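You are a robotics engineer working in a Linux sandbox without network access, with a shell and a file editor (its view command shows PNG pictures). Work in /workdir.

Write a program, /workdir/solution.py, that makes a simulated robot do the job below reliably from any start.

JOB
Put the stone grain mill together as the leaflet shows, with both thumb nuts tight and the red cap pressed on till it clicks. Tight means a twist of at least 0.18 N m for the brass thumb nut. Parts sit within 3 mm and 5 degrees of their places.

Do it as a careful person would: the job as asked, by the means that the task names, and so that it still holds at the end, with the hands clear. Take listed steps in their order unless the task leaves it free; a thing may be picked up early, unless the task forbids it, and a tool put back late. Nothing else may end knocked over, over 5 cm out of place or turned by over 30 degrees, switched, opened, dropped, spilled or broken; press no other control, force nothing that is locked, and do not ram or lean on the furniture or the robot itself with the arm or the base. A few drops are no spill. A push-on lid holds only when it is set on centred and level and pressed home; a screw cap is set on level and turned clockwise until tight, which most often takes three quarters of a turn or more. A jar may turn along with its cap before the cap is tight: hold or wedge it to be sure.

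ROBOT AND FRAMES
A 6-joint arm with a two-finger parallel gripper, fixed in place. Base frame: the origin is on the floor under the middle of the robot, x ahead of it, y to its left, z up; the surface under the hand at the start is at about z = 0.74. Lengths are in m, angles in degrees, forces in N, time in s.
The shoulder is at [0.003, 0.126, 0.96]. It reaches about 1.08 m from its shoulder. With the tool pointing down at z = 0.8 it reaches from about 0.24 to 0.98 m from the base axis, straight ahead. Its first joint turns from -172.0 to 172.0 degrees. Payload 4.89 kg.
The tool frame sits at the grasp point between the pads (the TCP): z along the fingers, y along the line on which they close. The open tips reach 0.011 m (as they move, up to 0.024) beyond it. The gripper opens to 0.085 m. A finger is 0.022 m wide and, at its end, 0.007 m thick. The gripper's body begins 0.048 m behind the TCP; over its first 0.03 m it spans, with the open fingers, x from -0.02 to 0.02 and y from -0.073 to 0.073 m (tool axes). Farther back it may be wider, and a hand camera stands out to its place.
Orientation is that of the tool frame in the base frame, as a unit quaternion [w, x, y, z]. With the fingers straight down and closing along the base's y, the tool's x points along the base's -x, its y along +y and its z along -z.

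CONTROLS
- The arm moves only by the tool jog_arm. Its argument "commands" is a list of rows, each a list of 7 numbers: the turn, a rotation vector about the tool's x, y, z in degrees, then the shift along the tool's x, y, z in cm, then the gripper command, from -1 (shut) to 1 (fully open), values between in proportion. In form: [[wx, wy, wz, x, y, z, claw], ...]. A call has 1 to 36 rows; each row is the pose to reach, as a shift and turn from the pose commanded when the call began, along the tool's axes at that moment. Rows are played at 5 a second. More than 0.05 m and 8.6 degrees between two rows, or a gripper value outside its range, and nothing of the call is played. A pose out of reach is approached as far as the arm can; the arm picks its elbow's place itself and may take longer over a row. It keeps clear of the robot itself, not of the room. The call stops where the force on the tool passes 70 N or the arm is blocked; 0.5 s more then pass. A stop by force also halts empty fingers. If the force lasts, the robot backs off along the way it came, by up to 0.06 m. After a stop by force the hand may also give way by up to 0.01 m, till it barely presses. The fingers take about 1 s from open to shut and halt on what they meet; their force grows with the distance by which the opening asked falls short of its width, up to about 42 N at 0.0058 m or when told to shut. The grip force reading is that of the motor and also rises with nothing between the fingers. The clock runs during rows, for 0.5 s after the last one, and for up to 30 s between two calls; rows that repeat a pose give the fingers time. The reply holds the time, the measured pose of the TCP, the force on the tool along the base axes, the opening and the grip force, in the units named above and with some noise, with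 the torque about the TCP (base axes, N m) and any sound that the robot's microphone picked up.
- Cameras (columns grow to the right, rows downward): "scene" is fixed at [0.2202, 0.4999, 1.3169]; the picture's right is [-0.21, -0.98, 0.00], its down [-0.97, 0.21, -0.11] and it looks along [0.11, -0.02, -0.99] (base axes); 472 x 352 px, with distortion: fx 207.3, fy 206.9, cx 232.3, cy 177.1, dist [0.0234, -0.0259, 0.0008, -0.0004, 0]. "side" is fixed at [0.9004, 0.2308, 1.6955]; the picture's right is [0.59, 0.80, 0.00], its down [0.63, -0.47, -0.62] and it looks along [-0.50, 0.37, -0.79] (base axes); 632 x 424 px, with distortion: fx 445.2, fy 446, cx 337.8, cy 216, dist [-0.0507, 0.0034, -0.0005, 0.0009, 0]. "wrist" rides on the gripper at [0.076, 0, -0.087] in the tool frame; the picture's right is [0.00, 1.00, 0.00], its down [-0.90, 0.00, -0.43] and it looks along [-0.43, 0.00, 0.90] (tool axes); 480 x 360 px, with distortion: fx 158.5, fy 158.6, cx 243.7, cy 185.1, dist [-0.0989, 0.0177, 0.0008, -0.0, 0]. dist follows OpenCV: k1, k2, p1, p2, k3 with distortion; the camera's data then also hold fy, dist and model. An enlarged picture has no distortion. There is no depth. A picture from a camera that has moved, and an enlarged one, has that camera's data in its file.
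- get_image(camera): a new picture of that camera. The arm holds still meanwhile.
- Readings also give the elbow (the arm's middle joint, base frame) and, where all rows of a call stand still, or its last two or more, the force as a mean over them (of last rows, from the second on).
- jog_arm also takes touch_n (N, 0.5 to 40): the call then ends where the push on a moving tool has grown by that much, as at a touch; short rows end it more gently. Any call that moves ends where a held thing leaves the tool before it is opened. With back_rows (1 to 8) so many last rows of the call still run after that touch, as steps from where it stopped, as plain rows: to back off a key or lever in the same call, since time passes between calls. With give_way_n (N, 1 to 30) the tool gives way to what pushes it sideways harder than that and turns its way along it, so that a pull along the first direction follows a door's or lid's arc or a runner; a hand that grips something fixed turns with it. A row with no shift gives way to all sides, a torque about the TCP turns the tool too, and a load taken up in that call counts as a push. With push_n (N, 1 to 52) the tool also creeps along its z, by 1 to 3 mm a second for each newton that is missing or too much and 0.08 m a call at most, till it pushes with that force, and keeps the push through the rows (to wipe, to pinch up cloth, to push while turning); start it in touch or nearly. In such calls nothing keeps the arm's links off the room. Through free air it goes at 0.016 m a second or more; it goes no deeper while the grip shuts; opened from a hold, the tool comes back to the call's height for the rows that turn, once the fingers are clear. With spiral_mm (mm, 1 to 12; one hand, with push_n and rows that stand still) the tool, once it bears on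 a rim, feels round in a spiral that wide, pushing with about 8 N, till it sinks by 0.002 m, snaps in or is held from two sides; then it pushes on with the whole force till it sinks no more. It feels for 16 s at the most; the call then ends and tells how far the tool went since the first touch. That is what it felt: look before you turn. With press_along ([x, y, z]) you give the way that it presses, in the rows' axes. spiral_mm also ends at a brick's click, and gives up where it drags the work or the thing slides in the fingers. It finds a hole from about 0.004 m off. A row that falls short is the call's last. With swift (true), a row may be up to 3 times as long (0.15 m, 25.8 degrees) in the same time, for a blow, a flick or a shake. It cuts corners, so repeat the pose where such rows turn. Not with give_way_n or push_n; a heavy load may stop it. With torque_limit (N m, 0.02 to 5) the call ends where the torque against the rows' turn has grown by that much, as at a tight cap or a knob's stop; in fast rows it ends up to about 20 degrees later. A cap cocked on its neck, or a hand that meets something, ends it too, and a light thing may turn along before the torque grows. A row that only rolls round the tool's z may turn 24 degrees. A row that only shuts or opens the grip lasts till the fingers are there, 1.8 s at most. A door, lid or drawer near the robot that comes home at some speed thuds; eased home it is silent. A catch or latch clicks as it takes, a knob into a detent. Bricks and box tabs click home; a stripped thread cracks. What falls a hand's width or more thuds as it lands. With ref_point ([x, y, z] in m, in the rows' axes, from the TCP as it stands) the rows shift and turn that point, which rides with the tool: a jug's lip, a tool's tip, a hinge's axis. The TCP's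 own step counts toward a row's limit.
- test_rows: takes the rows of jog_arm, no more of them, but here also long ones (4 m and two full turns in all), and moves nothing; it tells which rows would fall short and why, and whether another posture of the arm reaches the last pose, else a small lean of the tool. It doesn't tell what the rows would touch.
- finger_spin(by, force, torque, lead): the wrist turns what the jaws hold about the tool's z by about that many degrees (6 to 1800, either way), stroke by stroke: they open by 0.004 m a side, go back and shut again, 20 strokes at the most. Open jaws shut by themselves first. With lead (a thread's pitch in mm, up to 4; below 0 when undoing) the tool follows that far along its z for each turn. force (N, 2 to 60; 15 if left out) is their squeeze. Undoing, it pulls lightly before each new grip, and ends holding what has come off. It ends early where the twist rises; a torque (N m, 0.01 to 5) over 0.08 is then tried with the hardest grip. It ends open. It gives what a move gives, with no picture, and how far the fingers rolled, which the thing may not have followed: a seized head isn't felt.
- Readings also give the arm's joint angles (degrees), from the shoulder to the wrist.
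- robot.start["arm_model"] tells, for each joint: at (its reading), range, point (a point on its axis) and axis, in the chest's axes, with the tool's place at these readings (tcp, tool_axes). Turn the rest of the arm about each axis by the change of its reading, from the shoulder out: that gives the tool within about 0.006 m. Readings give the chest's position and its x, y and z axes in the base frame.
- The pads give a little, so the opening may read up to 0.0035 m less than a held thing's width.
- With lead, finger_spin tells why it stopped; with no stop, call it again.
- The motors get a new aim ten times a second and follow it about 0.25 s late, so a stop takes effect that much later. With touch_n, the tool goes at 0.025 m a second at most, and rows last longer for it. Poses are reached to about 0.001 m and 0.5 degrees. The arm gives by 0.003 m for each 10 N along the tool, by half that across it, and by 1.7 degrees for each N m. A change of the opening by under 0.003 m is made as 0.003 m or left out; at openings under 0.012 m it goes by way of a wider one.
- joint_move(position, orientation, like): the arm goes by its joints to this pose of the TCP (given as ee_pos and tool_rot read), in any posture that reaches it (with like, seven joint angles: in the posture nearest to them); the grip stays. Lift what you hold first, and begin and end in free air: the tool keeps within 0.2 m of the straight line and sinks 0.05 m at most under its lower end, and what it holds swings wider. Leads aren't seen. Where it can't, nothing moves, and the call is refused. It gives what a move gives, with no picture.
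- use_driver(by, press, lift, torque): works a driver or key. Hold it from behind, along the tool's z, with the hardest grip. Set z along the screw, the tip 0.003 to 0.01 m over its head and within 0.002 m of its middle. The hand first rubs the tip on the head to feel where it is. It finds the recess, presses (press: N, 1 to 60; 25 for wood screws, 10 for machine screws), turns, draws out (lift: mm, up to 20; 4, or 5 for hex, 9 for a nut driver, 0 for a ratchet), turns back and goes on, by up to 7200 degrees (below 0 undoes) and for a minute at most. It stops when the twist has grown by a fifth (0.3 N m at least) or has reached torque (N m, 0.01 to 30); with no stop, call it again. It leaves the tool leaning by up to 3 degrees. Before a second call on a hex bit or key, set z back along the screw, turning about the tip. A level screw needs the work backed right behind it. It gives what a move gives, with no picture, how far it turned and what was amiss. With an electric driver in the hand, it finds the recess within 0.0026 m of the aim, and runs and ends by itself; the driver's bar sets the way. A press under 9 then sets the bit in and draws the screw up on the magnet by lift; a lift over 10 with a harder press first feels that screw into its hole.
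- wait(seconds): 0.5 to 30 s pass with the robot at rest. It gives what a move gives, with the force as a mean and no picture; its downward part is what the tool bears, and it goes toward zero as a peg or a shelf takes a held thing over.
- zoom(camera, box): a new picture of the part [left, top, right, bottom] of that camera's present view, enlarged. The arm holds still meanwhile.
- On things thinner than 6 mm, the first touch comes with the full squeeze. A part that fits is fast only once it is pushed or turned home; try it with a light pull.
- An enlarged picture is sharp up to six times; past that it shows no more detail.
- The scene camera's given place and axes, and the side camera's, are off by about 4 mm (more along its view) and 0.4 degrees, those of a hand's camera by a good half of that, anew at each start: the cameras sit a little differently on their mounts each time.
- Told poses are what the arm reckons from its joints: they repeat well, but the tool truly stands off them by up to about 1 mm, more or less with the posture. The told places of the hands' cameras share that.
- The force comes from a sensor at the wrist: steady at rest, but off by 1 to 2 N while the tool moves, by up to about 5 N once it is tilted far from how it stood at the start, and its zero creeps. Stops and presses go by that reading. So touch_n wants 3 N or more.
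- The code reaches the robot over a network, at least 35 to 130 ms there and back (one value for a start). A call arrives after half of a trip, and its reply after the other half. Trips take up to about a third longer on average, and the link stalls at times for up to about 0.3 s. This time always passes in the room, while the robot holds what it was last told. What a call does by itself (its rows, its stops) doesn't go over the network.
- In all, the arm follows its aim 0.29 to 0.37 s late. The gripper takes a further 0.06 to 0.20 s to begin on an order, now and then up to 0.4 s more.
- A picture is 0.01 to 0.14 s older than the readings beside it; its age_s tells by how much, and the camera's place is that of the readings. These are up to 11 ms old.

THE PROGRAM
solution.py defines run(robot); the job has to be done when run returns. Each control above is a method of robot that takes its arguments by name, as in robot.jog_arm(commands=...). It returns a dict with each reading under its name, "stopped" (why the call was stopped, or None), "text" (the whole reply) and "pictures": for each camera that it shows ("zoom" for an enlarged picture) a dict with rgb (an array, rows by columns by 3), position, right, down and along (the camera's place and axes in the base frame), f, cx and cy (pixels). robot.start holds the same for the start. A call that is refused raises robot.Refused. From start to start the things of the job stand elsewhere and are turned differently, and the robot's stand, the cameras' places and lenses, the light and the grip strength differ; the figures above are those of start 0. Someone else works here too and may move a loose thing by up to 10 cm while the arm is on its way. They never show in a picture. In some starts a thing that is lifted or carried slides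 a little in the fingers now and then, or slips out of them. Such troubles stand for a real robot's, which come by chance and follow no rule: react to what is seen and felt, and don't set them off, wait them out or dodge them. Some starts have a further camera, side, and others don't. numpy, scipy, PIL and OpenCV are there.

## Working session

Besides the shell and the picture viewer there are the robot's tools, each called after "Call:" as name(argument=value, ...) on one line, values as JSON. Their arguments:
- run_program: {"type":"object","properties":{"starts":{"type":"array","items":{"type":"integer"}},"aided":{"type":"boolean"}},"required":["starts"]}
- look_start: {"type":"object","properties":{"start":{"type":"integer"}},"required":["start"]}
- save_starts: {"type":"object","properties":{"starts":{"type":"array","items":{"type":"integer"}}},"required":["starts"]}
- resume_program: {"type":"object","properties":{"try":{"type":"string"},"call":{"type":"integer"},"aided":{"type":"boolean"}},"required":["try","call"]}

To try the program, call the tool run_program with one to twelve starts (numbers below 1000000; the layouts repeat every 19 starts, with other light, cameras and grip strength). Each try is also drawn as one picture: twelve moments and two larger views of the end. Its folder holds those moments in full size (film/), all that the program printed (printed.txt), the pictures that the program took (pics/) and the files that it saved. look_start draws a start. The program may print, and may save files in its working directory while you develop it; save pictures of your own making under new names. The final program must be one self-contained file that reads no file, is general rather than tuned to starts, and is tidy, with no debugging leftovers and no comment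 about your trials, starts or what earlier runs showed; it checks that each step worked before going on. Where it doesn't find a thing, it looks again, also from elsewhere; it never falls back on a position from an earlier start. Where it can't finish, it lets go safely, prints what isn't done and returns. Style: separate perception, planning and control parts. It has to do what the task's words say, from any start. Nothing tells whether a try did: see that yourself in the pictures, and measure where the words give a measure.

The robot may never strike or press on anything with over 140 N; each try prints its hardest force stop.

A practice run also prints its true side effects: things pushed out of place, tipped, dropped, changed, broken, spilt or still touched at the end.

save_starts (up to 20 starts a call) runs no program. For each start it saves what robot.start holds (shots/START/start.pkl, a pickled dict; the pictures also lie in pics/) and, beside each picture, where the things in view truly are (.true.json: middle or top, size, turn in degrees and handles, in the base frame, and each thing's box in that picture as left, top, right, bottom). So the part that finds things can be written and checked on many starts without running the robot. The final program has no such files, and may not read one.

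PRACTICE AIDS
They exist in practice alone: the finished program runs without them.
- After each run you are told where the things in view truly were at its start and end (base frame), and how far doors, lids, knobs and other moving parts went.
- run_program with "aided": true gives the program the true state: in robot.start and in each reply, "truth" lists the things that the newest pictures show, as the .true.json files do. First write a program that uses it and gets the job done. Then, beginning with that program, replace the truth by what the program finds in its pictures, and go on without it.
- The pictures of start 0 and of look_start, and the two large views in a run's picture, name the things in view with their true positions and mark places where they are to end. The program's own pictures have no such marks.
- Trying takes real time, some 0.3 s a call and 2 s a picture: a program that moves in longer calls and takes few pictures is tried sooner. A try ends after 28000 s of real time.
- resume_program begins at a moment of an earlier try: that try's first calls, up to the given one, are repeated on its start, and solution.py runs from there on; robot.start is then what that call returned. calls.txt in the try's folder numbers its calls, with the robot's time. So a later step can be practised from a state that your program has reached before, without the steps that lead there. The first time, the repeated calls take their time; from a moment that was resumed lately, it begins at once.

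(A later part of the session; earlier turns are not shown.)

Call:
run_program(starts=[38,40,42,43,47,48,41,56], aided=true)

```text
start 38: the program ran to its end; ended at 1543 s after 600 calls; force stops 0; side effects: none; picture: runs/023_start38/film.png
truly, at the start (base frame, m): beech mill stand middle [0.369, 0.494, 0.851], turned 177.0 degrees; bronze bush middle [0.223, 0.62, 0.765], turned -113.0 degrees; flat-sided bed stone middle [-0.025, 0.505, 0.762], turned 0.0 degrees; steel spindle middle [-0.008, 0.62, 0.84], turned 0.0 degrees; white spacer ring middle [0.017, 0.368, 0.756], turned 167.0 degrees; round runner stone middle [0.09, 0.505, 0.768], turned 0.0 degrees; beech casing middle [0.52, 0.595, 0.781], turned 0.0 degrees; copper hopper middle [0.691, 0.593, 0.778], turned -80.0 degrees; dark bridge bar middle [0.547, 0.341, 0.758], turned 179.0 degrees; black crank middle [0.094, 0.62, 0.789], turned 0.0 degrees; flour catcher middle [0.216, 0.361, 0.77], turned 179.0 degrees; black sleeve middle [0.308, 0.382, 0.777], turned 83.0 degrees; black sleeve middle [0.388, 0.593, 0.777], turned 47.0 degrees; brass thumb nut middle [0.351, 0.353, 0.759], turned 159.0 degrees; brass thumb nut middle [0.604, 0.499, 0.759], turned 165.0 degrees; red spindle cap middle [0.511, 0.4, 0.759], turned -58.0 degrees
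truly, at the end (base frame, m): beech mill stand middle [0.369, 0.494, 0.851], turned 177.0 degrees; bronze bush middle [0.369, 0.493, 0.813], turned -97.0 degrees; flat-sided bed stone middle [0.37, 0.493, 0.824], turned -4.0 degrees; steel spindle middle [0.369, 0.493, 0.89], turned -3.0 degrees; white spacer ring middle [0.369, 0.494, 0.83], turned 10.0 degrees; round runner stone middle [0.369, 0.493, 0.851], turned -3.0 degrees; beech casing middle [0.37, 0.493, 0.843], turned 1.0 degrees; copper hopper middle [0.37, 0.492, 0.892], turned -107.0 degrees; dark bridge bar middle [0.369, 0.493, 0.93], turned 177.0 degrees; black crank middle [0.094, 0.62, 0.789], turned 0.0 degrees; flour catcher middle [0.371, 0.526, 0.778], turned 177.0 degrees; black sleeve middle [0.437, 0.49, 0.899], turned 76.0 degrees; black sleeve middle [0.302, 0.497, 0.899], turned -74.0 degrees; brass thumb nut middle [0.437, 0.49, 0.943], turned 92.0 degrees; brass thumb nut middle [0.301, 0.497, 0.943], turned 134.0 degrees; red spindle cap middle [0.511, 0.4, 0.759], turned -58.0 degrees
!!! SETBACK the thumb nut doesn't go down to its place #483
!!! SETBACK the thumb nut doesn't get tight: the twist at the wrist rose to the torque asked for #552
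!!! SETBACK the thumb nut doesn't get tight: the twist at the wrist rose to the torque asked for #559
!!! SETBACK the thumb nut doesn't get tight: the twist at the wrist rose to the torque asked for #568
!!! SETBACK the thumb nut doesn't get tight: the twist at the wrist rose to the torque asked for #577
!!! SETBACK the thumb nut doesn't get tight: the twist at the wrist rose to the torque asked for #586
!!! SETBACK the thumb nut doesn't get tight: the twist at the wrist rose to the torque asked for #593
!!! SETBACK the thumb nut doesn't get tight: the twist at the wrist rose to the torque asked for #599
Traceback (most recent call last):
  File "solution.py", line 1965, in do
    finish(step, self.placed[step])
    ~~~~~~^^^^^^^^^^^^^^^^^^^^^^^^^
  File "solution.py", line 2026, in g
    try: r=f(self,*a,**k)
           ~^^^^^^^^^^^^^
  File "solution.py", line 1922, in tighten
    raise Setback(f"the thumb nut doesn't get tight: {stop}")
<run_path>.Setback: the thumb nut doesn't get tight: the twist at the wrist rose to the torque asked for

END real 1438 s, cpu 90, sim 1543 s, calls 600

start 40: the program ran to its end; ended at 1570 s after 656 calls; force stops 0; side effects: none; picture: runs/023_start40/film.png
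truly, at the start (base frame, m): beech mill stand middle [0.33, 0.57, 0.851], turned 0.0 degrees; bronze bush middle [0.212, 0.545, 0.765], turned -46.0 degrees; flat-sided bed stone middle [0.007, 0.371, 0.762], turned 74.0 degrees; steel spindle middle [-0.008, 0.62, 0.84], turned 0.0 degrees; white spacer ring middle [0.078, 0.37, 0.756], turned -27.0 degrees; round runner stone middle [0.09, 0.505, 0.768], turned 0.0 degrees; beech casing middle [0.532, 0.622, 0.781], turned 107.0 degrees; copper hopper middle [0.711, 0.57, 0.778], turned 43.0 degrees; dark bridge bar middle [0.679, 0.451, 0.758], turned -170.0 degrees; black crank middle [0.12, 0.618, 0.787], turned -74.0 degrees; flour catcher middle [0.32, 0.413, 0.77], turned -58.0 degrees; black sleeve middle [0.21, 0.608, 0.777], turned 65.0 degrees; black sleeve middle [0.417, 0.346, 0.777], turned 15.0 degrees; brass thumb nut middle [0.538, 0.461, 0.759], turned -115.0 degrees; brass thumb nut middle [0.543, 0.36, 0.759], turned 133.0 degrees; red spindle cap middle [0.212, 0.371, 0.759], turned 131.0 degrees
truly, at the end (base frame, m): beech mill stand middle [0.33, 0.57, 0.851], turned 0.0 degrees; bronze bush middle [0.33, 0.57, 0.813], turned -63.0 degrees; flat-sided bed stone middle [0.331, 0.57, 0.824], turned 0.0 degrees; steel spindle middle [0.33, 0.57, 0.89], turned -1.0 degrees; white spacer ring middle [0.33, 0.569, 0.83], turned 164.0 degrees; round runner stone middle [0.33, 0.57, 0.851], turned -1.0 degrees; beech casing middle [0.33, 0.571, 0.843], turned 62.0 degrees; copper hopper middle [0.33, 0.571, 0.892], turned 38.0 degrees; dark bridge bar middle [0.33, 0.57, 0.93], turned 180.0 degrees; black crank middle [0.377, 0.569, 0.969], turned -1.0 degrees; flour catcher middle [0.33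, 0.538, 0.778], turned 0.0 degrees; black sleeve middle [0.262, 0.571, 0.899], turned -134.0 degrees; black sleeve middle [0.398, 0.571, 0.899], turned -133.0 degrees; brass thumb nut middle [0.398, 0.57, 0.943], turned -140.0 degrees; brass thumb nut middle [0.262, 0.57, 0.943], turned 108.0 degrees; red spindle cap middle [0.331, 0.57, 0.973], turned 128.0 degrees
!!! SETBACK the fingers missed the casing #257
!!! SETBACK no clear way for the arm #277
!!! SETBACK no clear way for the arm #278
!!! SETBACK the red cap doesn't click #601
!!! SETBACK the red cap doesn't click #610
!!! SETBACK the red cap doesn't click #619
!!! SETBACK the red cap doesn't click #628
!!! SETBACK the red cap doesn't click #637
!!! SETBACK the red cap doesn't click #646
!!! SETBACK the red cap doesn't click #655
Traceback (most recent call last):
  File "solution.py", line 1965, in do
    finish(step, self.placed[step])
    ~~~~~~^^^^^^^^^^^^^^^^^^^^^^^^^
  File "solution.py", line 2026, in g
    try: r=f(self,*a,**k)
           ~^^^^^^^^^^^^^
  File "solution.py", line 1941, in press_cap
    raise Setback("the red cap doesn't click")
<run_path>.Setback: the red cap doesn't click

END real 1372 s, cpu 112, sim 1570 s, calls 656

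start 42: the program ran to its end; ended at 1309 s after 537 calls; force stops 0; side effects: none; picture: runs/023_start42/film.png
truly, at the start (base frame, m): beech mill stand middle [0.482, 0.404, 0.851], turned -97.0 degrees; bronze bush middle [0.345, 0.61, 0.765], turned 86.0 degrees; flat-sided bed stone middle [0.125, 0.505, 0.762], turned 0.0 degrees; steel spindle middle [0.142, 0.62, 0.84], turned 0.0 degrees; white spacer ring middle [0.096, 0.386, 0.756], turned 110.0 degrees; round runner stone middle [0.24, 0.505, 0.768], turned 0.0 degrees; beech casing middle [0.683, 0.616, 0.781], turned -122.0 degrees; copper hopper middle [0.85, 0.622, 0.778], turned -92.0 degrees; dark bridge bar middle [0.74, 0.485, 0.758], turned 0.0 degrees; black crank middle [0.471, 0.564, 0.764], turned 45.0 degrees; flour catcher middle [0.302, 0.352, 0.77], turned 79.0 degrees; black sleeve middle [0.622, 0.499, 0.777], turned -71.0 degrees; black sleeve middle [0.584, 0.523, 0.777], turned -8.0 degrees; brass thumb nut middle [0.829, 0.357, 0.759], turned -81.0 degrees; brass thumb nut middle [0.607, 0.434, 0.759], turned -90.0 degrees; red spindle cap middle [0.759, 0.337, 0.759], turned 27.0 degrees
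truly, at the end (base frame, m): beech mill stand middle [0.482, 0.404, 0.851], turned -98.0 degrees; bronze bush middle [0.482, 0.404, 0.813], turned 66.0 degrees; flat-sided bed stone middle [0.481, 0.404, 0.824], turned -97.0 degrees; steel spindle middle [0.482, 0.404, 0.89], turned -7.0 degrees; white spacer ring middle [0.482, 0.403, 0.83], turned -142.0 degrees; round runner stone middle [0.482, 0.404, 0.851], turned -97.0 degrees; beech casing middle [0.481, 0.405, 0.843], turned -121.0 degrees; copper hopper middle [0.481, 0.406, 0.892], turned -118.0 degrees; dark bridge bar middle [0.482, 0.404, 0.93], turned 82.0 degrees; black crank middle [0.471, 0.564, 0.764], turned 45.0 degrees; flour catcher middle [0.45, 0.408, 0.778], turned -98.0 degrees; black sleeve middle [0.474, 0.337, 0.899], turned -129.0 degrees; black sleeve middle [0.491, 0.471, 0.899], turned -5.0 degrees; brass thumb nut middle [0.473, 0.336, 0.943], turned -104.0 degrees; brass thumb nut middle [0.607, 0.434, 0.759], turned -90.0 degrees; red spindle cap middle [0.759, 0.337, 0.759], turned 27.0 degrees
!!! SETBACK the bridge bar doesn't go down to its place #435
!!! SETBACK the thumb nut doesn't get tight: the twist at the wrist rose to the torque asked for #490
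!!! SETBACK the thumb nut doesn't get tight: the twist at the wrist rose to the torque asked for #497
!!! SETBACK the thumb nut doesn't get tight: the twist at the wrist rose to the torque asked for #506
!!! SETBACK the thumb nut doesn't get tight: the twist at the wrist rose to the torque asked for #515
!!! SETBACK the thumb nut doesn't get tight: the twist at the wrist rose to the torque asked for #524
!!! SETBACK the thumb nut doesn't get tight: the twist at the wrist rose to the torque asked for #530
!!! SETBACK the thumb nut doesn't get tight: the twist at the wrist rose to the torque asked for #536
Traceback (most recent call last):
  File "solution.py", line 1965, in do
    finish(step, self.placed[step])
    ~~~~~~^^^^^^^^^^^^^^^^^^^^^^^^^
  File "solution.py", line 2026, in g
    try: r=f(self,*a,**k)
           ~^^^^^^^^^^^^^
  File "solution.py", line 1922, in tighten
    raise Setback(f"the thumb nut doesn't get tight: {stop}")
<run_path>.Setback: the thumb nut doesn't get tight: the twist at the wrist rose to the torque asked for

END real 1208 s, cpu 83, sim 1309 s, calls 537

start 43: the program ran to its end; ended at 1611 s after 671 calls; force stops 0; side effects: none; picture: runs/023_start43/film.png
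truly, at the start (base frame, m): beech mill stand middle [0.43, 0.57, 0.851], turned 0.0 degrees; bronze bush middle [0.547, 0.481, 0.765], turned -27.0 degrees; flat-sided bed stone middle [0.075, 0.505, 0.762], turned 0.0 degrees; steel spindle middle [0.092, 0.62, 0.84], turned 0.0 degrees; white spacer ring middle [0.135, 0.394, 0.756], turned 157.0 degrees; round runner stone middle [0.19, 0.505, 0.768], turned 0.0 degrees; beech casing middle [0.61, 0.585, 0.781], turned -125.0 degrees; copper hopper middle [0.791, 0.606, 0.778], turned 165.0 degrees; dark bridge bar middle [0.69, 0.485, 0.758], turned 0.0 degrees; black crank middle [0.269, 0.432, 0.764], turned -96.0 degrees; flour catcher middle [0.394, 0.406, 0.77], turned 132.0 degrees; black sleeve middle [0.79, 0.439, 0.777], turned -12.0 degrees; black sleeve middle [0.808, 0.384, 0.777], turned 95.0 degrees; brass thumb nut middle [0.744, 0.439, 0.759], turned 13.0 degrees; brass thumb nut middle [0.656, 0.442, 0.759], turned 98.0 degrees; red spindle cap middle [0.642, 0.341, 0.759], turned -167.0 degrees
truly, at the end (base frame, m): beech mill stand middle [0.43, 0.57, 0.851], turned 0.0 degrees; bronze bush middle [0.43, 0.57, 0.813], turned -11.0 degrees; flat-sided bed stone middle [0.43, 0.57, 0.824], turned 0.0 degrees; steel spindle middle [0.43, 0.571, 0.89], turned 0.0 degrees; white spacer ring middle [0.43, 0.57, 0.83], turned 10.0 degrees; round runner stone middle [0.43, 0.571, 0.851], turned 1.0 degrees; beech casing middle [0.43, 0.571, 0.843], turned -130.0 degrees; copper hopper middle [0.429, 0.571, 0.892], turned 161.0 degrees; dark bridge bar middle [0.43, 0.571, 0.93], turned 0.0 degrees; black crank middle [0.269, 0.432, 0.764], turned -96.0 degrees; flour catcher middle [0.429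, 0.538, 0.778], turned 0.0 degrees; black sleeve middle [0.497, 0.571, 0.899], turned 23.0 degrees; black sleeve middle [0.362, 0.57, 0.899], turned 107.0 degrees; brass thumb nut middle [0.498, 0.57, 0.943], turned -16.0 degrees; brass thumb nut middle [0.362, 0.57, 0.943], turned 64.0 degrees; red spindle cap middle [0.642, 0.341, 0.759], turned -167.0 degrees
!!! SETBACK the bronze bush isn't where it was #79
!!! SETBACK the bed stone doesn't go down to its place #199
!!! SETBACK the part has slipped out of the fingers #512
!!! SETBACK the thumb nut doesn't get tight: the twist at the wrist rose to the torque asked for #626
!!! SETBACK the thumb nut doesn't get tight: the twist at the wrist rose to the torque asked for #635
!!! SETBACK the thumb nut doesn't get tight: the twist at the wrist rose to the torque asked for #643
!!! SETBACK the thumb nut doesn't get tight: the twist at the wrist rose to the torque asked for #650
!!! SETBACK the thumb nut doesn't get tight: the twist at the wrist rose to the torque asked for #656
!!! SETBACK the thumb nut doesn't get tight: the twist at the wrist rose to the torque asked for #663
!!! SETBACK the thumb nut doesn't get tight: the twist at the wrist rose to the torque asked for #670
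Traceback (most recent call last):
  File "solution.py", line 1965, in do
    finish(step, self.placed[step])
    ~~~~~~^^^^^^^^^^^^^^^^^^^^^^^^^
  File "solution.py", line 2026, in g
    try: r=f(self,*a,**k)
           ~^^^^^^^^^^^^^
  File "solution.py", line 1922, in tighten
    raise Setback(f"the thumb nut doesn't get tight: {stop}")
<run_path>.Setback: the thumb nut doesn't get tight: the twist at the wrist rose to the torque asked for

END real 1382 s, cpu 89, sim 1611 s, calls 671

start 47: the program ran to its end; ended at 1104 s after 614 calls; force stops 0; side effects: gm spindle is still touched; picture: runs/023_start47/film.png
truly, at the start (base frame, m): beech mill stand middle [0.355, 0.72, 0.851], turned -94.0 degrees; bronze bush middle [0.368, 0.587, 0.765], turned -102.0 degrees; flat-sided bed stone middle [0.025, 0.655, 0.762], turned 0.0 degrees; steel spindle middle [0.042, 0.77, 0.84], turned 0.0 degrees; white spacer ring middle [0.024, 0.552, 0.756], turned 80.0 degrees; round runner stone middle [0.14, 0.655, 0.768], turned 0.0 degrees; beech casing middle [0.57, 0.745, 0.781], turned 0.0 degrees; copper hopper middle [0.759, 0.748, 0.778], turned -115.0 degrees; dark bridge bar middle [0.58, 0.503, 0.758], turned 179.0 degrees; black crank middle [0.144, 0.77, 0.789], turned 0.0 degrees; flour catcher middle [0.235, 0.507, 0.77], turned -121.0 degrees; black sleeve middle [0.475, 0.773, 0.777], turned -44.0 degrees; black sleeve middle [0.424, 0.59, 0.777], turned -68.0 degrees; brass thumb nut middle [0.727, 0.585, 0.759], turned -151.0 degrees; brass thumb nut middle [0.409, 0.505, 0.759], turned -168.0 degrees; red spindle cap middle [0.611, 0.623, 0.759], turned -174.0 degrees
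truly, at the end (base frame, m): beech mill stand middle [0.369, 0.708, 0.851], turned -85.0 degrees; bronze bush middle [0.369, 0.708, 0.813], turned -75.0 degrees; flat-sided bed stone middle [0.369, 0.708, 0.824], turned 95.0 degrees; steel spindle middle [0.037, 0.773, 0.916], turned 2.0 degrees; white spacer ring middle [0.024, 0.552, 0.756], turned 80.0 degrees; round runner stone middle [0.14, 0.655, 0.768], turned 0.0 degrees; beech casing middle [0.57, 0.745, 0.781], turned 0.0 degrees; copper hopper middle [0.759, 0.748, 0.778], turned -115.0 degrees; dark bridge bar middle [0.58, 0.503, 0.758], turned 179.0 degrees; black crank middle [0.143, 0.782, 0.789], turned 14.0 degrees; flour catcher middle [0.337, 0.705, 0.778], turned -85.0 degrees; black sleeve middle [0.475, 0.773, 0.777], turned -44.0 degrees; black sleeve middle [0.424, 0.59, 0.777], turned -68.0 degrees; brass thumb nut middle [0.727, 0.585, 0.759], turned -151.0 degrees; brass thumb nut middle [0.409, 0.505, 0.759], turned -168.0 degrees; red spindle cap middle [0.611, 0.623, 0.759], turned -174.0 degrees
!!! SETBACK the stand isn't where it was slid to #50
!!! SETBACK the stand isn't where it was slid to #123
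!!! SETBACK the spindle doesn't go down to its place #301
!!! SETBACK the spindle doesn't go down to its place #354
!!! SETBACK the spindle doesn't go down to its place #406
!!! SETBACK the spindle doesn't go down to its place #458
!!! SETBACK the spindle doesn't go down to its place #510
!!! SETBACK the spindle doesn't go down to its place #561
!!! SETBACK the spindle doesn't go down to its place #613
Traceback (most recent call last):
  File "solution.py", line 1778, in set_down
    self.lower(seat)
    ~~~~~~~~~~^^^^^^
  File "solution.py", line 2026, in g
    try: r=f(self,*a,**k)
           ~^^^^^^^^^^^^^
  File "solution.py", line 1764, in lower
    raise Setback(f"the {self.held.model.name} doesn't go down to its place")
<run_path>.Setback: the spindle doesn't go down to its place

END real 767 s, cpu 92, sim 1104 s, calls 614

start 48: the program ran to its end; ended at 791 s after 371 calls; force stops 0; side effects: none; picture: runs/023_start48/film.png
truly, at the start (base frame, m): beech mill stand middle [0.503, 0.733, 0.851], turned 11.0 degrees; bronze bush middle [0.337, 0.721, 0.765], turned 174.0 degrees; flat-sided bed stone middle [0.125, 0.655, 0.762], turned 0.0 degrees; steel spindle middle [0.142, 0.77, 0.84], turned 0.0 degrees; white spacer ring middle [0.098, 0.533, 0.756], turned 57.0 degrees; round runner stone middle [0.24, 0.655, 0.768], turned 0.0 degrees; beech casing middle [0.688, 0.748, 0.781], turned 12.0 degrees; copper hopper middle [0.854, 0.695, 0.778], turned -95.0 degrees; dark bridge bar middle [0.705, 0.659, 0.758], turned -178.0 degrees; black crank middle [0.244, 0.77, 0.789], turned 0.0 degrees; flour catcher middle [0.367, 0.501, 0.77], turned 23.0 degrees; black sleeve middle [0.847, 0.489, 0.777], turned -15.0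 degrees; black sleeve middle [0.412, 0.609, 0.777], turned 138.0 degrees; brass thumb nut middle [0.586, 0.487, 0.759], turned -78.0 degrees; brass thumb nut middle [0.671, 0.508, 0.759], turned -6.0 degrees; red spindle cap middle [0.523, 0.516, 0.759], turned 84.0 degrees
truly, at the end (base frame, m): beech mill stand middle [0.484, 0.702, 0.851], turned -5.0 degrees; bronze bush middle [0.484, 0.703, 0.813], turned -170.0 degrees; flat-sided bed stone middle [0.485, 0.703, 0.824], turned -6.0 degrees; steel spindle middle [0.142, 0.77, 0.84], turned 0.0 degrees; white spacer ring middle [0.098, 0.533, 0.756], turned 57.0 degrees; round runner stone middle [0.24, 0.655, 0.768], turned 0.0 degrees; beech casing middle [0.688, 0.748, 0.781], turned 12.0 degrees; copper hopper middle [0.854, 0.695, 0.778], turned -95.0 degrees; dark bridge bar middle [0.705, 0.659, 0.758], turned -178.0 degrees; black crank middle [0.244, 0.77, 0.789], turned 0.0 degrees; flour catcher middle [0.481, 0.671, 0.778], turned -5.0 degrees; black sleeve middle [0.847, 0.489, 0.777], turned -15.0 degrees; black sleeve middle [0.412, 0.609, 0.777], turned 138.0 degrees; brass thumb nut middle [0.586, 0.487, 0.759], turned -78.0 degrees; brass thumb nut middle [0.671, 0.508, 0.759], turned -6.0 degrees; red spindle cap middle [0.523, 0.516, 0.759], turned 84.0 degrees
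!!! SETBACK the part has slipped out of the fingers #105
!!! SETBACK the part has slipped out of the fingers #158
!!! SETBACK the bed stone isn't found #371
Traceback (most recent call last):
  File "solution.py", line 1970, in do
    raise setback
  File "solution.py", line 1962, in do
    self.fetch(step)
    ~~~~~~~~~~^^^^^^
  File "solution.py", line 1832, in fetch
    raise Setback(f"the {step.model.name} isn't found")
<run_path>.Setback: the bed stone isn't found

END real 494 s, cpu 79, sim 791 s, calls 371

start 41: the program ran to its end; ended at 1658 s after 598 calls; force stops 0; side effects: none; picture: runs/023_start41/film.png
truly, at the start (base frame, m): beech mill stand middle [0.311, 0.711, 0.851], turned -10.0 degrees; bronze bush middle [0.445, 0.63, 0.765], turned -144.0 degrees; flat-sided bed stone middle [-0.025, 0.655, 0.762], turned 0.0 degrees; steel spindle middle [-0.008, 0.77, 0.84], turned 0.0 degrees; white spacer ring middle [-0.029, 0.551, 0.756], turned -55.0 degrees; round runner stone middle [0.09, 0.655, 0.768], turned 0.0 degrees; beech casing middle [0.495, 0.768, 0.781], turned -9.0 degrees; copper hopper middle [0.665, 0.745, 0.778], turned 0.0 degrees; dark bridge bar middle [0.59, 0.635, 0.758], turned 0.0 degrees; black crank middle [0.094, 0.77, 0.789], turned 0.0 degrees; flour catcher middle [0.308, 0.522, 0.77], turned -21.0 degrees; black sleeve middle [0.399, 0.58, 0.777], turned -177.0 degrees; black sleeve middle [0.485, 0.675, 0.777], turned -89.0 degrees; brass thumb nut middle [0.611, 0.581, 0.759], turned 21.0 degrees; brass thumb nut middle [0.514, 0.589, 0.759], turned -146.0 degrees; red spindle cap middle [0.421, 0.498, 0.759], turned -34.0 degrees
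truly, at the end (base frame, m): beech mill stand middle [0.311, 0.711, 0.851], turned -10.0 degrees; bronze bush middle [0.311, 0.711, 0.813], turned -125.0 degrees; flat-sided bed stone middle [0.311, 0.711, 0.824], turned -10.0 degrees; steel spindle middle [0.312, 0.711, 0.89], turned -10.0 degrees; white spacer ring middle [0.312, 0.71, 0.83], turned 126.0 degrees; round runner stone middle [0.311, 0.711, 0.851], turned 170.0 degrees; beech casing middle [0.311, 0.711, 0.843], turned -6.0 degrees; copper hopper middle [0.31, 0.711, 0.892], turned -5.0 degrees; dark bridge bar middle [0.312, 0.711, 0.93], turned -11.0 degrees; black crank middle [0.357, 0.703, 0.969], turned -10.0 degrees; flour catcher middle [0.305, 0.679, 0.778], turned -10.0 degrees; black sleeve middle [0.379, 0.699, 0.899], turned 58.0 degrees; black sleeve middle [0.244, 0.724, 0.899], turned -89.0 degrees; brass thumb nut middle [0.378, 0.699, 0.943], turned 1.0 degrees; brass thumb nut middle [0.244, 0.723, 0.943], turned -178.0 degrees; red spindle cap middle [0.312, 0.711, 0.973], turned -31.0 degrees
!!! SETBACK the thumb nut doesn't get tight: None #414
!!! SETBACK the red cap doesn't click #543
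!!! SETBACK the red cap doesn't click #552
!!! SETBACK the red cap doesn't click #561
!!! SETBACK the red cap doesn't click #570
!!! SETBACK the red cap doesn't click #579
!!! SETBACK the red cap doesn't click #588
!!! SETBACK the red cap doesn't click #597
Traceback (most recent call last):
  File "solution.py", line 1965, in do
    finish(step, self.placed[step])
    ~~~~~~^^^^^^^^^^^^^^^^^^^^^^^^^
  File "solution.py", line 2026, in g
    try: r=f(self,*a,**k)
           ~^^^^^^^^^^^^^
  File "solution.py", line 1941, in press_cap
    raise Setback("the red cap doesn't click")
<run_path>.Setback: the red cap doesn't click

END real 1593 s, cpu 91, sim 1658 s, calls 598

start 56: the program ran to its end; ended at 1790 s after 687 calls; force stops 0; side effects: none; picture: runs/023_start56/film.png
truly, at the start (base frame, m): beech mill stand middle [0.403, 0.68, 0.851], turned 23.0 degrees; bronze bush middle [0.164, 0.525, 0.765], turned 140.0 degrees; flat-sided bed stone middle [0.025, 0.655, 0.762], turned 0.0 degrees; steel spindle middle [0.042, 0.77, 0.84], turned 0.0 degrees; white spacer ring middle [0.067, 0.558, 0.756], turned -167.0 degrees; round runner stone middle [0.14, 0.655, 0.768], turned 0.0 degrees; beech casing middle [0.57, 0.745, 0.781], turned 0.0 degrees; copper hopper middle [0.718, 0.76, 0.778], turned 18.0 degrees; dark bridge bar middle [0.64, 0.635, 0.758], turned 0.0 degrees; black crank middle [0.258, 0.731, 0.764], turned 132.0 degrees; flour catcher middle [0.301, 0.535, 0.77], turned 90.0 degrees; black sleeve middle [0.626, 0.671, 0.777], turned -82.0 degrees; black sleeve middle [0.637, 0.572, 0.777], turned -166.0 degrees; brass thumb nut middle [0.763, 0.588, 0.759], turned -104.0 degrees; brass thumb nut middle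 [0.754, 0.635, 0.759], turned 114.0 degrees; red spindle cap middle [0.432, 0.494, 0.759], turned 107.0 degrees
truly, at the end (base frame, m): beech mill stand middle [0.403, 0.68, 0.851], turned 22.0 degrees; bronze bush middle [0.403, 0.68, 0.813], turned 159.0 degrees; flat-sided bed stone middle [0.402, 0.68, 0.824], turned 22.0 degrees; steel spindle middle [0.403, 0.68, 0.89], turned 23.0 degrees; white spacer ring middle [0.403, 0.68, 0.83], turned 2.0 degrees; round runner stone middle [0.403, 0.68, 0.851], turned -158.0 degrees; beech casing middle [0.403, 0.681, 0.843], turned 24.0 degrees; copper hopper middle [0.402, 0.681, 0.892], turned 54.0 degrees; dark bridge bar middle [0.403, 0.681, 0.93], turned 22.0 degrees; black crank middle [0.446, 0.698, 0.969], turned 23.0 degrees; flour catcher middle [0.415, 0.65, 0.778], turned 22.0 degrees; black sleeve middle [0.465, 0.706, 0.899], turned 164.0 degrees; black sleeve middle [0.34, 0.654, 0.899], turned -148.0 degrees; brass thumb nut middle [0.466, 0.706, 0.943], turned 177.0 degrees; brass thumb nut middle [0.34, 0.654, 0.943], turned 78.0 degrees; red spindle cap middle [0.404, 0.68, 0.973], turned 107.0 degrees
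!!! SETBACK the white ring isn't where it was #168
!!! SETBACK the part has slipped out of the fingers #526
!!! SETBACK the red cap doesn't click #632
!!! SETBACK the red cap doesn't click #641
!!! SETBACK the red cap doesn't click #650
!!! SETBACK the red cap doesn't click #659
!!! SETBACK the red cap doesn't click #668
!!! SETBACK the red cap doesn't click #677
!!! SETBACK the red cap doesn't click #686
Traceback (most recent call last):
  File "solution.py", line 1965, in do
    finish(step, self.placed[step])
    ~~~~~~^^^^^^^^^^^^^^^^^^^^^^^^^
  File "solution.py", line 2026, in g
    try: r=f(self,*a,**k)
           ~^^^^^^^^^^^^^
  File "solution.py", line 1941, in press_cap
    raise Setback("the red cap doesn't click")
<run_path>.Setback: the red cap doesn't click

END real 1585 s, cpu 116, sim 1790 s, calls 687
```

```bash
cd /workdir; sed -n "/^do \['crank/,/#561/p" runs/023_start41/log.txt | cut -c1-210 | head -70; echo; grep -h -A1 "finger" runs/023_start41/log.txt runs/023_start42/log.txt | grep -v '^--' | paste - - | sed 's/  */ /g' | cut -c1-260 | head -20
```

```text
do ['crank'] #472 t=1416
pick ['crank'] #472 t=1416
    see crank #477 e0.60 p0.61 s0.88 d[ 0.47  0.66  0.35 -0.    1.06  0.61]
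    see crank #486 e0.64 p0.51 s0.80 d[-0.32 -0.08  0.51 -0.21  0.07  0.18]
    in hand d [-0.22  0.35 -0.34 -0.06  0.08 -0.13] true-believed [-0.28 -0.26 -0.13] tilt 3/2.5
  held crank w 25.6 lean -35 F [-1.93 -0.52 -1.33]
    see stand #492 e0.67 p0.65 s0.50 d[-0.12 -0.61 -0.27  0.05 -0.03  0.26]
    see spindle #492 e0.58 p0.59 s0.33 d[-0.32  0.21  0.53 -0.12 -0.04  1.14]
    see crank #493 e0.72 p0.49 s0.93 d[ 0.12  0.15  0.03  0.09 -0.01  0.2 ]
SLIDE 0.13 [-0.41 -0.07  0.09  0.02 -0.22 -0.15]
    in hand d [-0.14 -0.12 -0.05  0.02 -0.05 -0.1 ] true-believed [-0.18 -0.21 -0.51] tilt 1/0.6
  trim err [-0.29 -0.3   0.04] [-0.21 -0.32  0.21]
  LOWER crank gap 0.1 in stand [ -0.58  -0.25 184.13] yaw 0.9 tilt 1.0 F [-1.08  0.31  2.53]
inspect ['crank', 'crank'] #499 t=1464
    see crank #503 e0.67 p0.62 s0.87 d[ 0.1  -0.14 -1.62  0.46  1.88 -0.39]
  TRUE steel spindle [  0.   0. 138.] foot 54 yaw 0.0 tilt 0 | stand [0.311, 0.711, 0.851] -10.0
  TRUE black crank [ 45.7  -0.1 218. ] foot 181 yaw 0.0 tilt 2 | stand [0.311, 0.711, 0.851] -10.0
do ['red cap'] #504 t=1468
pick ['red cap'] #504 t=1468
    see red cap #509 e0.68 p0.67 s0.95 d[-0.94  0.36  0.16  0.62  0.2  -2.72]
    see red cap #515 e0.63 p0.35 s0.94 d[-0.09  0.82 -1.03  0.1  -0.18 -0.02]
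    in hand d [-0.12  0.28  0.04  0.09 -0.1   0.02] true-believed [-0.04 -0.98 -0.15] tilt 0/0.6
  held red cap w 24.0 lean -1 F [-0.47 -0.21  0.44]
    see stand #521 e0.62 p0.67 s0.16 d[-0.24 -0.01  0.09  0.02 -0.01  0.09]
    see spindle #521 e0.73 p0.45 s0.26 d[-0.54 -0.13  0.21 -0.19  0.38  0.91]
    see red cap #522 e0.65 p0.29 s0.94 d[ 0.16  0.82 -1.02  0.39 -0.31 -0.06]
SLIDE 0.07 [-0.14  0.03  0.03  0.18 -0.41  0.06]
    in hand d [-0.18  0.05  0.03 -0.09 -0.5  -0.02] true-believed [-0.42 -0.77  0.51] tilt 1/0.4
  trim err [ 0.71 -0.83 -0.2 ] [-0.41  0.11  0.11]
  LOWER red cap gap -2.6 in stand [ -0.45  -0.41 214.4 ] yaw 11.8 tilt 0.3 F [-0.13  0.95  1.77]
    #528 jog_ar [10] touch at[ -0.19  -0.16 213.2 ] F=[0.1 0.5 1.8] T=[ 0.01 -0.1  -0.01] w=24.0 
    #529 jog_ar [10] touch at[ -0.09  -0.14 213.2 ] F=[0.1 0.7 1.7] T=[-0.05 -0.08 -0.02] w=24.0 
    #530 jog_ar [10] touch at[  0.01  -0.12 213.2 ] F=[0.2 0.4 1.9] T=[-0.01 -0.05 -0.02] w=24.0 
    #531 jog_ar [8] touch at[  0.09  -0.01 213.2 ] F=[-0.2  0.7  1.9] T=[-0.06 -0.1  -0.02] w=24.0 
press_cap ['red cap', 'red cap'] #534 t=1522
    #538 jog_ar [10] touch at F=[0.2 0.5 2. ] T=[-0.02 -0.07 -0.01] w=0.0 
    #539 jog_ar [10] touch at F=[-0.4  0.7  1.9] T=[-0.08 -0.11 -0.01] w=0.0 
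    #540 jog_ar [10] touch at F=[0.2 0.3 2.4] T=[-0.01 -0.02 -0.01] w=0.0 
    #541 jog_ar [8] touch at F=[0.1 0.4 2.1] T=[-0.03 -0.02 -0.01] w=0.0 
!!! SETBACK the red cap doesn't click #543
press_cap ['red cap', 'red cap'] #544 t=1543
    #547 jog_ar [10] touch at F=[-0.2  0.9  2.1] T=[-0.07 -0.06 -0.01] w=0.0 
    #548 jog_ar [10] touch at F=[-0.3  0.7  1.8] T=[-0.06 -0.07 -0.01] w=0.0 
    #549 jog_ar [10] touch at F=[-0.4  0.7  2.1] T=[-0.05 -0.06 -0.01] w=0.0 
    #550 jog_ar [8] touch at F=[-0.4  0.8  2. ] T=[-0.06 -0.06 -0.01] w=0.0 
!!! SETBACK the red cap doesn't click #552
press_cap ['red cap', 'red cap'] #553 t=1562
    #556 jog_ar [10] touch at F=[-0.4  0.3  2.3] T=[ 0.   -0.05  0.  ] w=0.0 
    #557 jog_ar [10] touch at F=[-0.5  0.4  2.3] T=[ 0.   -0.07  0.  ] w=0.0 
    #558 jog_ar [10] touch at F=[-0.6  0.   2.1] T=[ 0.03 -0.08  0.  ] w=0.0 
    #559 jog_ar [8] touch at F=[-0.7  0.2  2.2] T=[-0.01 -0.07  0.  ] w=0.0 
!!! SETBACK the red cap doesn't click #561

 #411 finger [1800, 1.25, 0.28] None at F=[-0.25 0.12 0.49] T=[-0.02 -0.06 0.01] w=42.0 	 tool z 216.16941522138345 ['fingers rolled: 1170.0']
 #412 finger [1800, 1.25, 0.28] None at F=[-0.02 0.05 0.54] T=[-0.02 -0.02 0. ] w=42.4 	 tool z 212.4694152213835 ['fingers rolled: 900.0']
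 #413 finger [1800, 1.25, 0.28] None at F=[-0.07 0.55 0.78] T=[-0.05 -0.02 0. ] w=41.6 	 tool z 210.6694152213835 ['fingers rolled: 721.0']
!!! SETBACK the thumb nut doesn't get tight: None #414	 #421 finger [1800, 1.25, 0.28] None at F=[-0.45 0.31 0.79] T=[-0.01 -0.03 -0.01] w=42.4 
 tool z 212.5694152213835 ['fingers rolled: 731.0']	 #422 finger [1800, 1.25, 0.28] the twist at the wrist rose to the torque asked for at F=[-0.1 0.26 0.77] T=[-0.03 -0.01 -0.01] w=41.6 
 tool z 212.16941522138345 ['fingers rolled: 209.0']	inspect ['thumb nut', 'thumb nut'] #423 t=1145
 #463 finger [1800, 1.25, 0.28] None at F=[-0.31 0.26 0.74] T=[-0.03 -0.06 -0.01] w=41.6 	 tool z 216.7694152213835 ['fingers rolled: 1030.0']
 #464 finger [1800, 1.25, 0.28] None at F=[0.05 0.4 0.45] T=[-0.05 0. -0.01] w=41.6 	 tool z 215.06941522138345 ['fingers rolled: 900.0']
 #465 finger [1800, 1.25, 0.28] None at F=[-0.18 0.29 0.68] T=[-0.04 -0.01 -0.02] w=41.6 	 tool z 213.7694152213835 ['fingers rolled: 457.0']
 #466 finger [1800, 1.25, 0.28] the twist at the wrist rose to the torque asked for at F=[-0.05 0.13 0.8 ] T=[-0.01 0. -0.01] w=42.0 	 tool z 213.7694152213835 ['fingers rolled: 0.0']
inspect ['thumb nut', 'thumb nut'] #467 t=1412	 #487 finger [1800, 1.25, 0.28] None at F=[-0.71 0.58 -0.17] T=[-0.11 -0.1 0.03] w=41.6 
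 tool z 217.75291837756683 ['fingers rolled: 1110.0']	 #488 finger [1800, 1.25, 0.28] None at F=[-0.62 0.43 -0.21] T=[-0.09 -0.12 0.03] w=41.6 
 tool z 216.25291837756689 ['fingers rolled: 900.0']	 #489 finger [1800, 1.25, 0.28] the twist at the wrist rose to the torque asked for at F=[-0.83 0.74 -0.26] T=[-0.14 -0.07 0.04] w=41.6 
 tool z 216.1529183775669 ['fingers rolled: 151.0']	!!! SETBACK the thumb nut doesn't get tight: the twist at the wrist rose to the torque asked for #490
 #496 finger [1800, 1.25, 0.28] the twist at the wrist rose to the torque asked for at F=[-0.7 0.6 -0.21] T=[-0.09 -0.15 0.04] w=41.6 	 tool z 216.9529183775669 ['fingers rolled: 1.0']
!!! SETBACK the thumb nut doesn't get tight: the twist at the wrist rose to the torque asked for #497	 #505 finger [1800, 1.25, 0.28] the twist at the wrist rose to the torque asked for at F=[ 0.06 0.7 -0.44] T=[-0.12 0. 0.03] w=41.6 
 tool z 217.65291837756683 ['fingers rolled: 323.0']	!!! SETBACK the thumb nut doesn't get tight: the twist at the wrist rose to the torque asked for #506
 #514 finger [1800, 1.25, 0.28] the twist at the wrist rose to the torque asked for at F=[-0.58 0.69 -0.07] T=[-0.1 -0.09 0.03] w=41.6 	 tool z 217.95291837756693 ['fingers rolled: 0.0']
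!!! SETBACK the thumb nut doesn't get tight: the twist at the wrist rose to the torque asked for #515	 #523 finger [1800, 1.25, 0.28] the twist at the wrist rose to the torque asked for at F=[-0.72 0.1 -0.06] T=[-0.03 -0.12 0.04] w=41.6 
 tool z 217.45291837756687 ['fingers rolled: 0.0']	!!! SETBACK the thumb nut doesn't get tight: the twist at the wrist rose to the torque asked for #524
```

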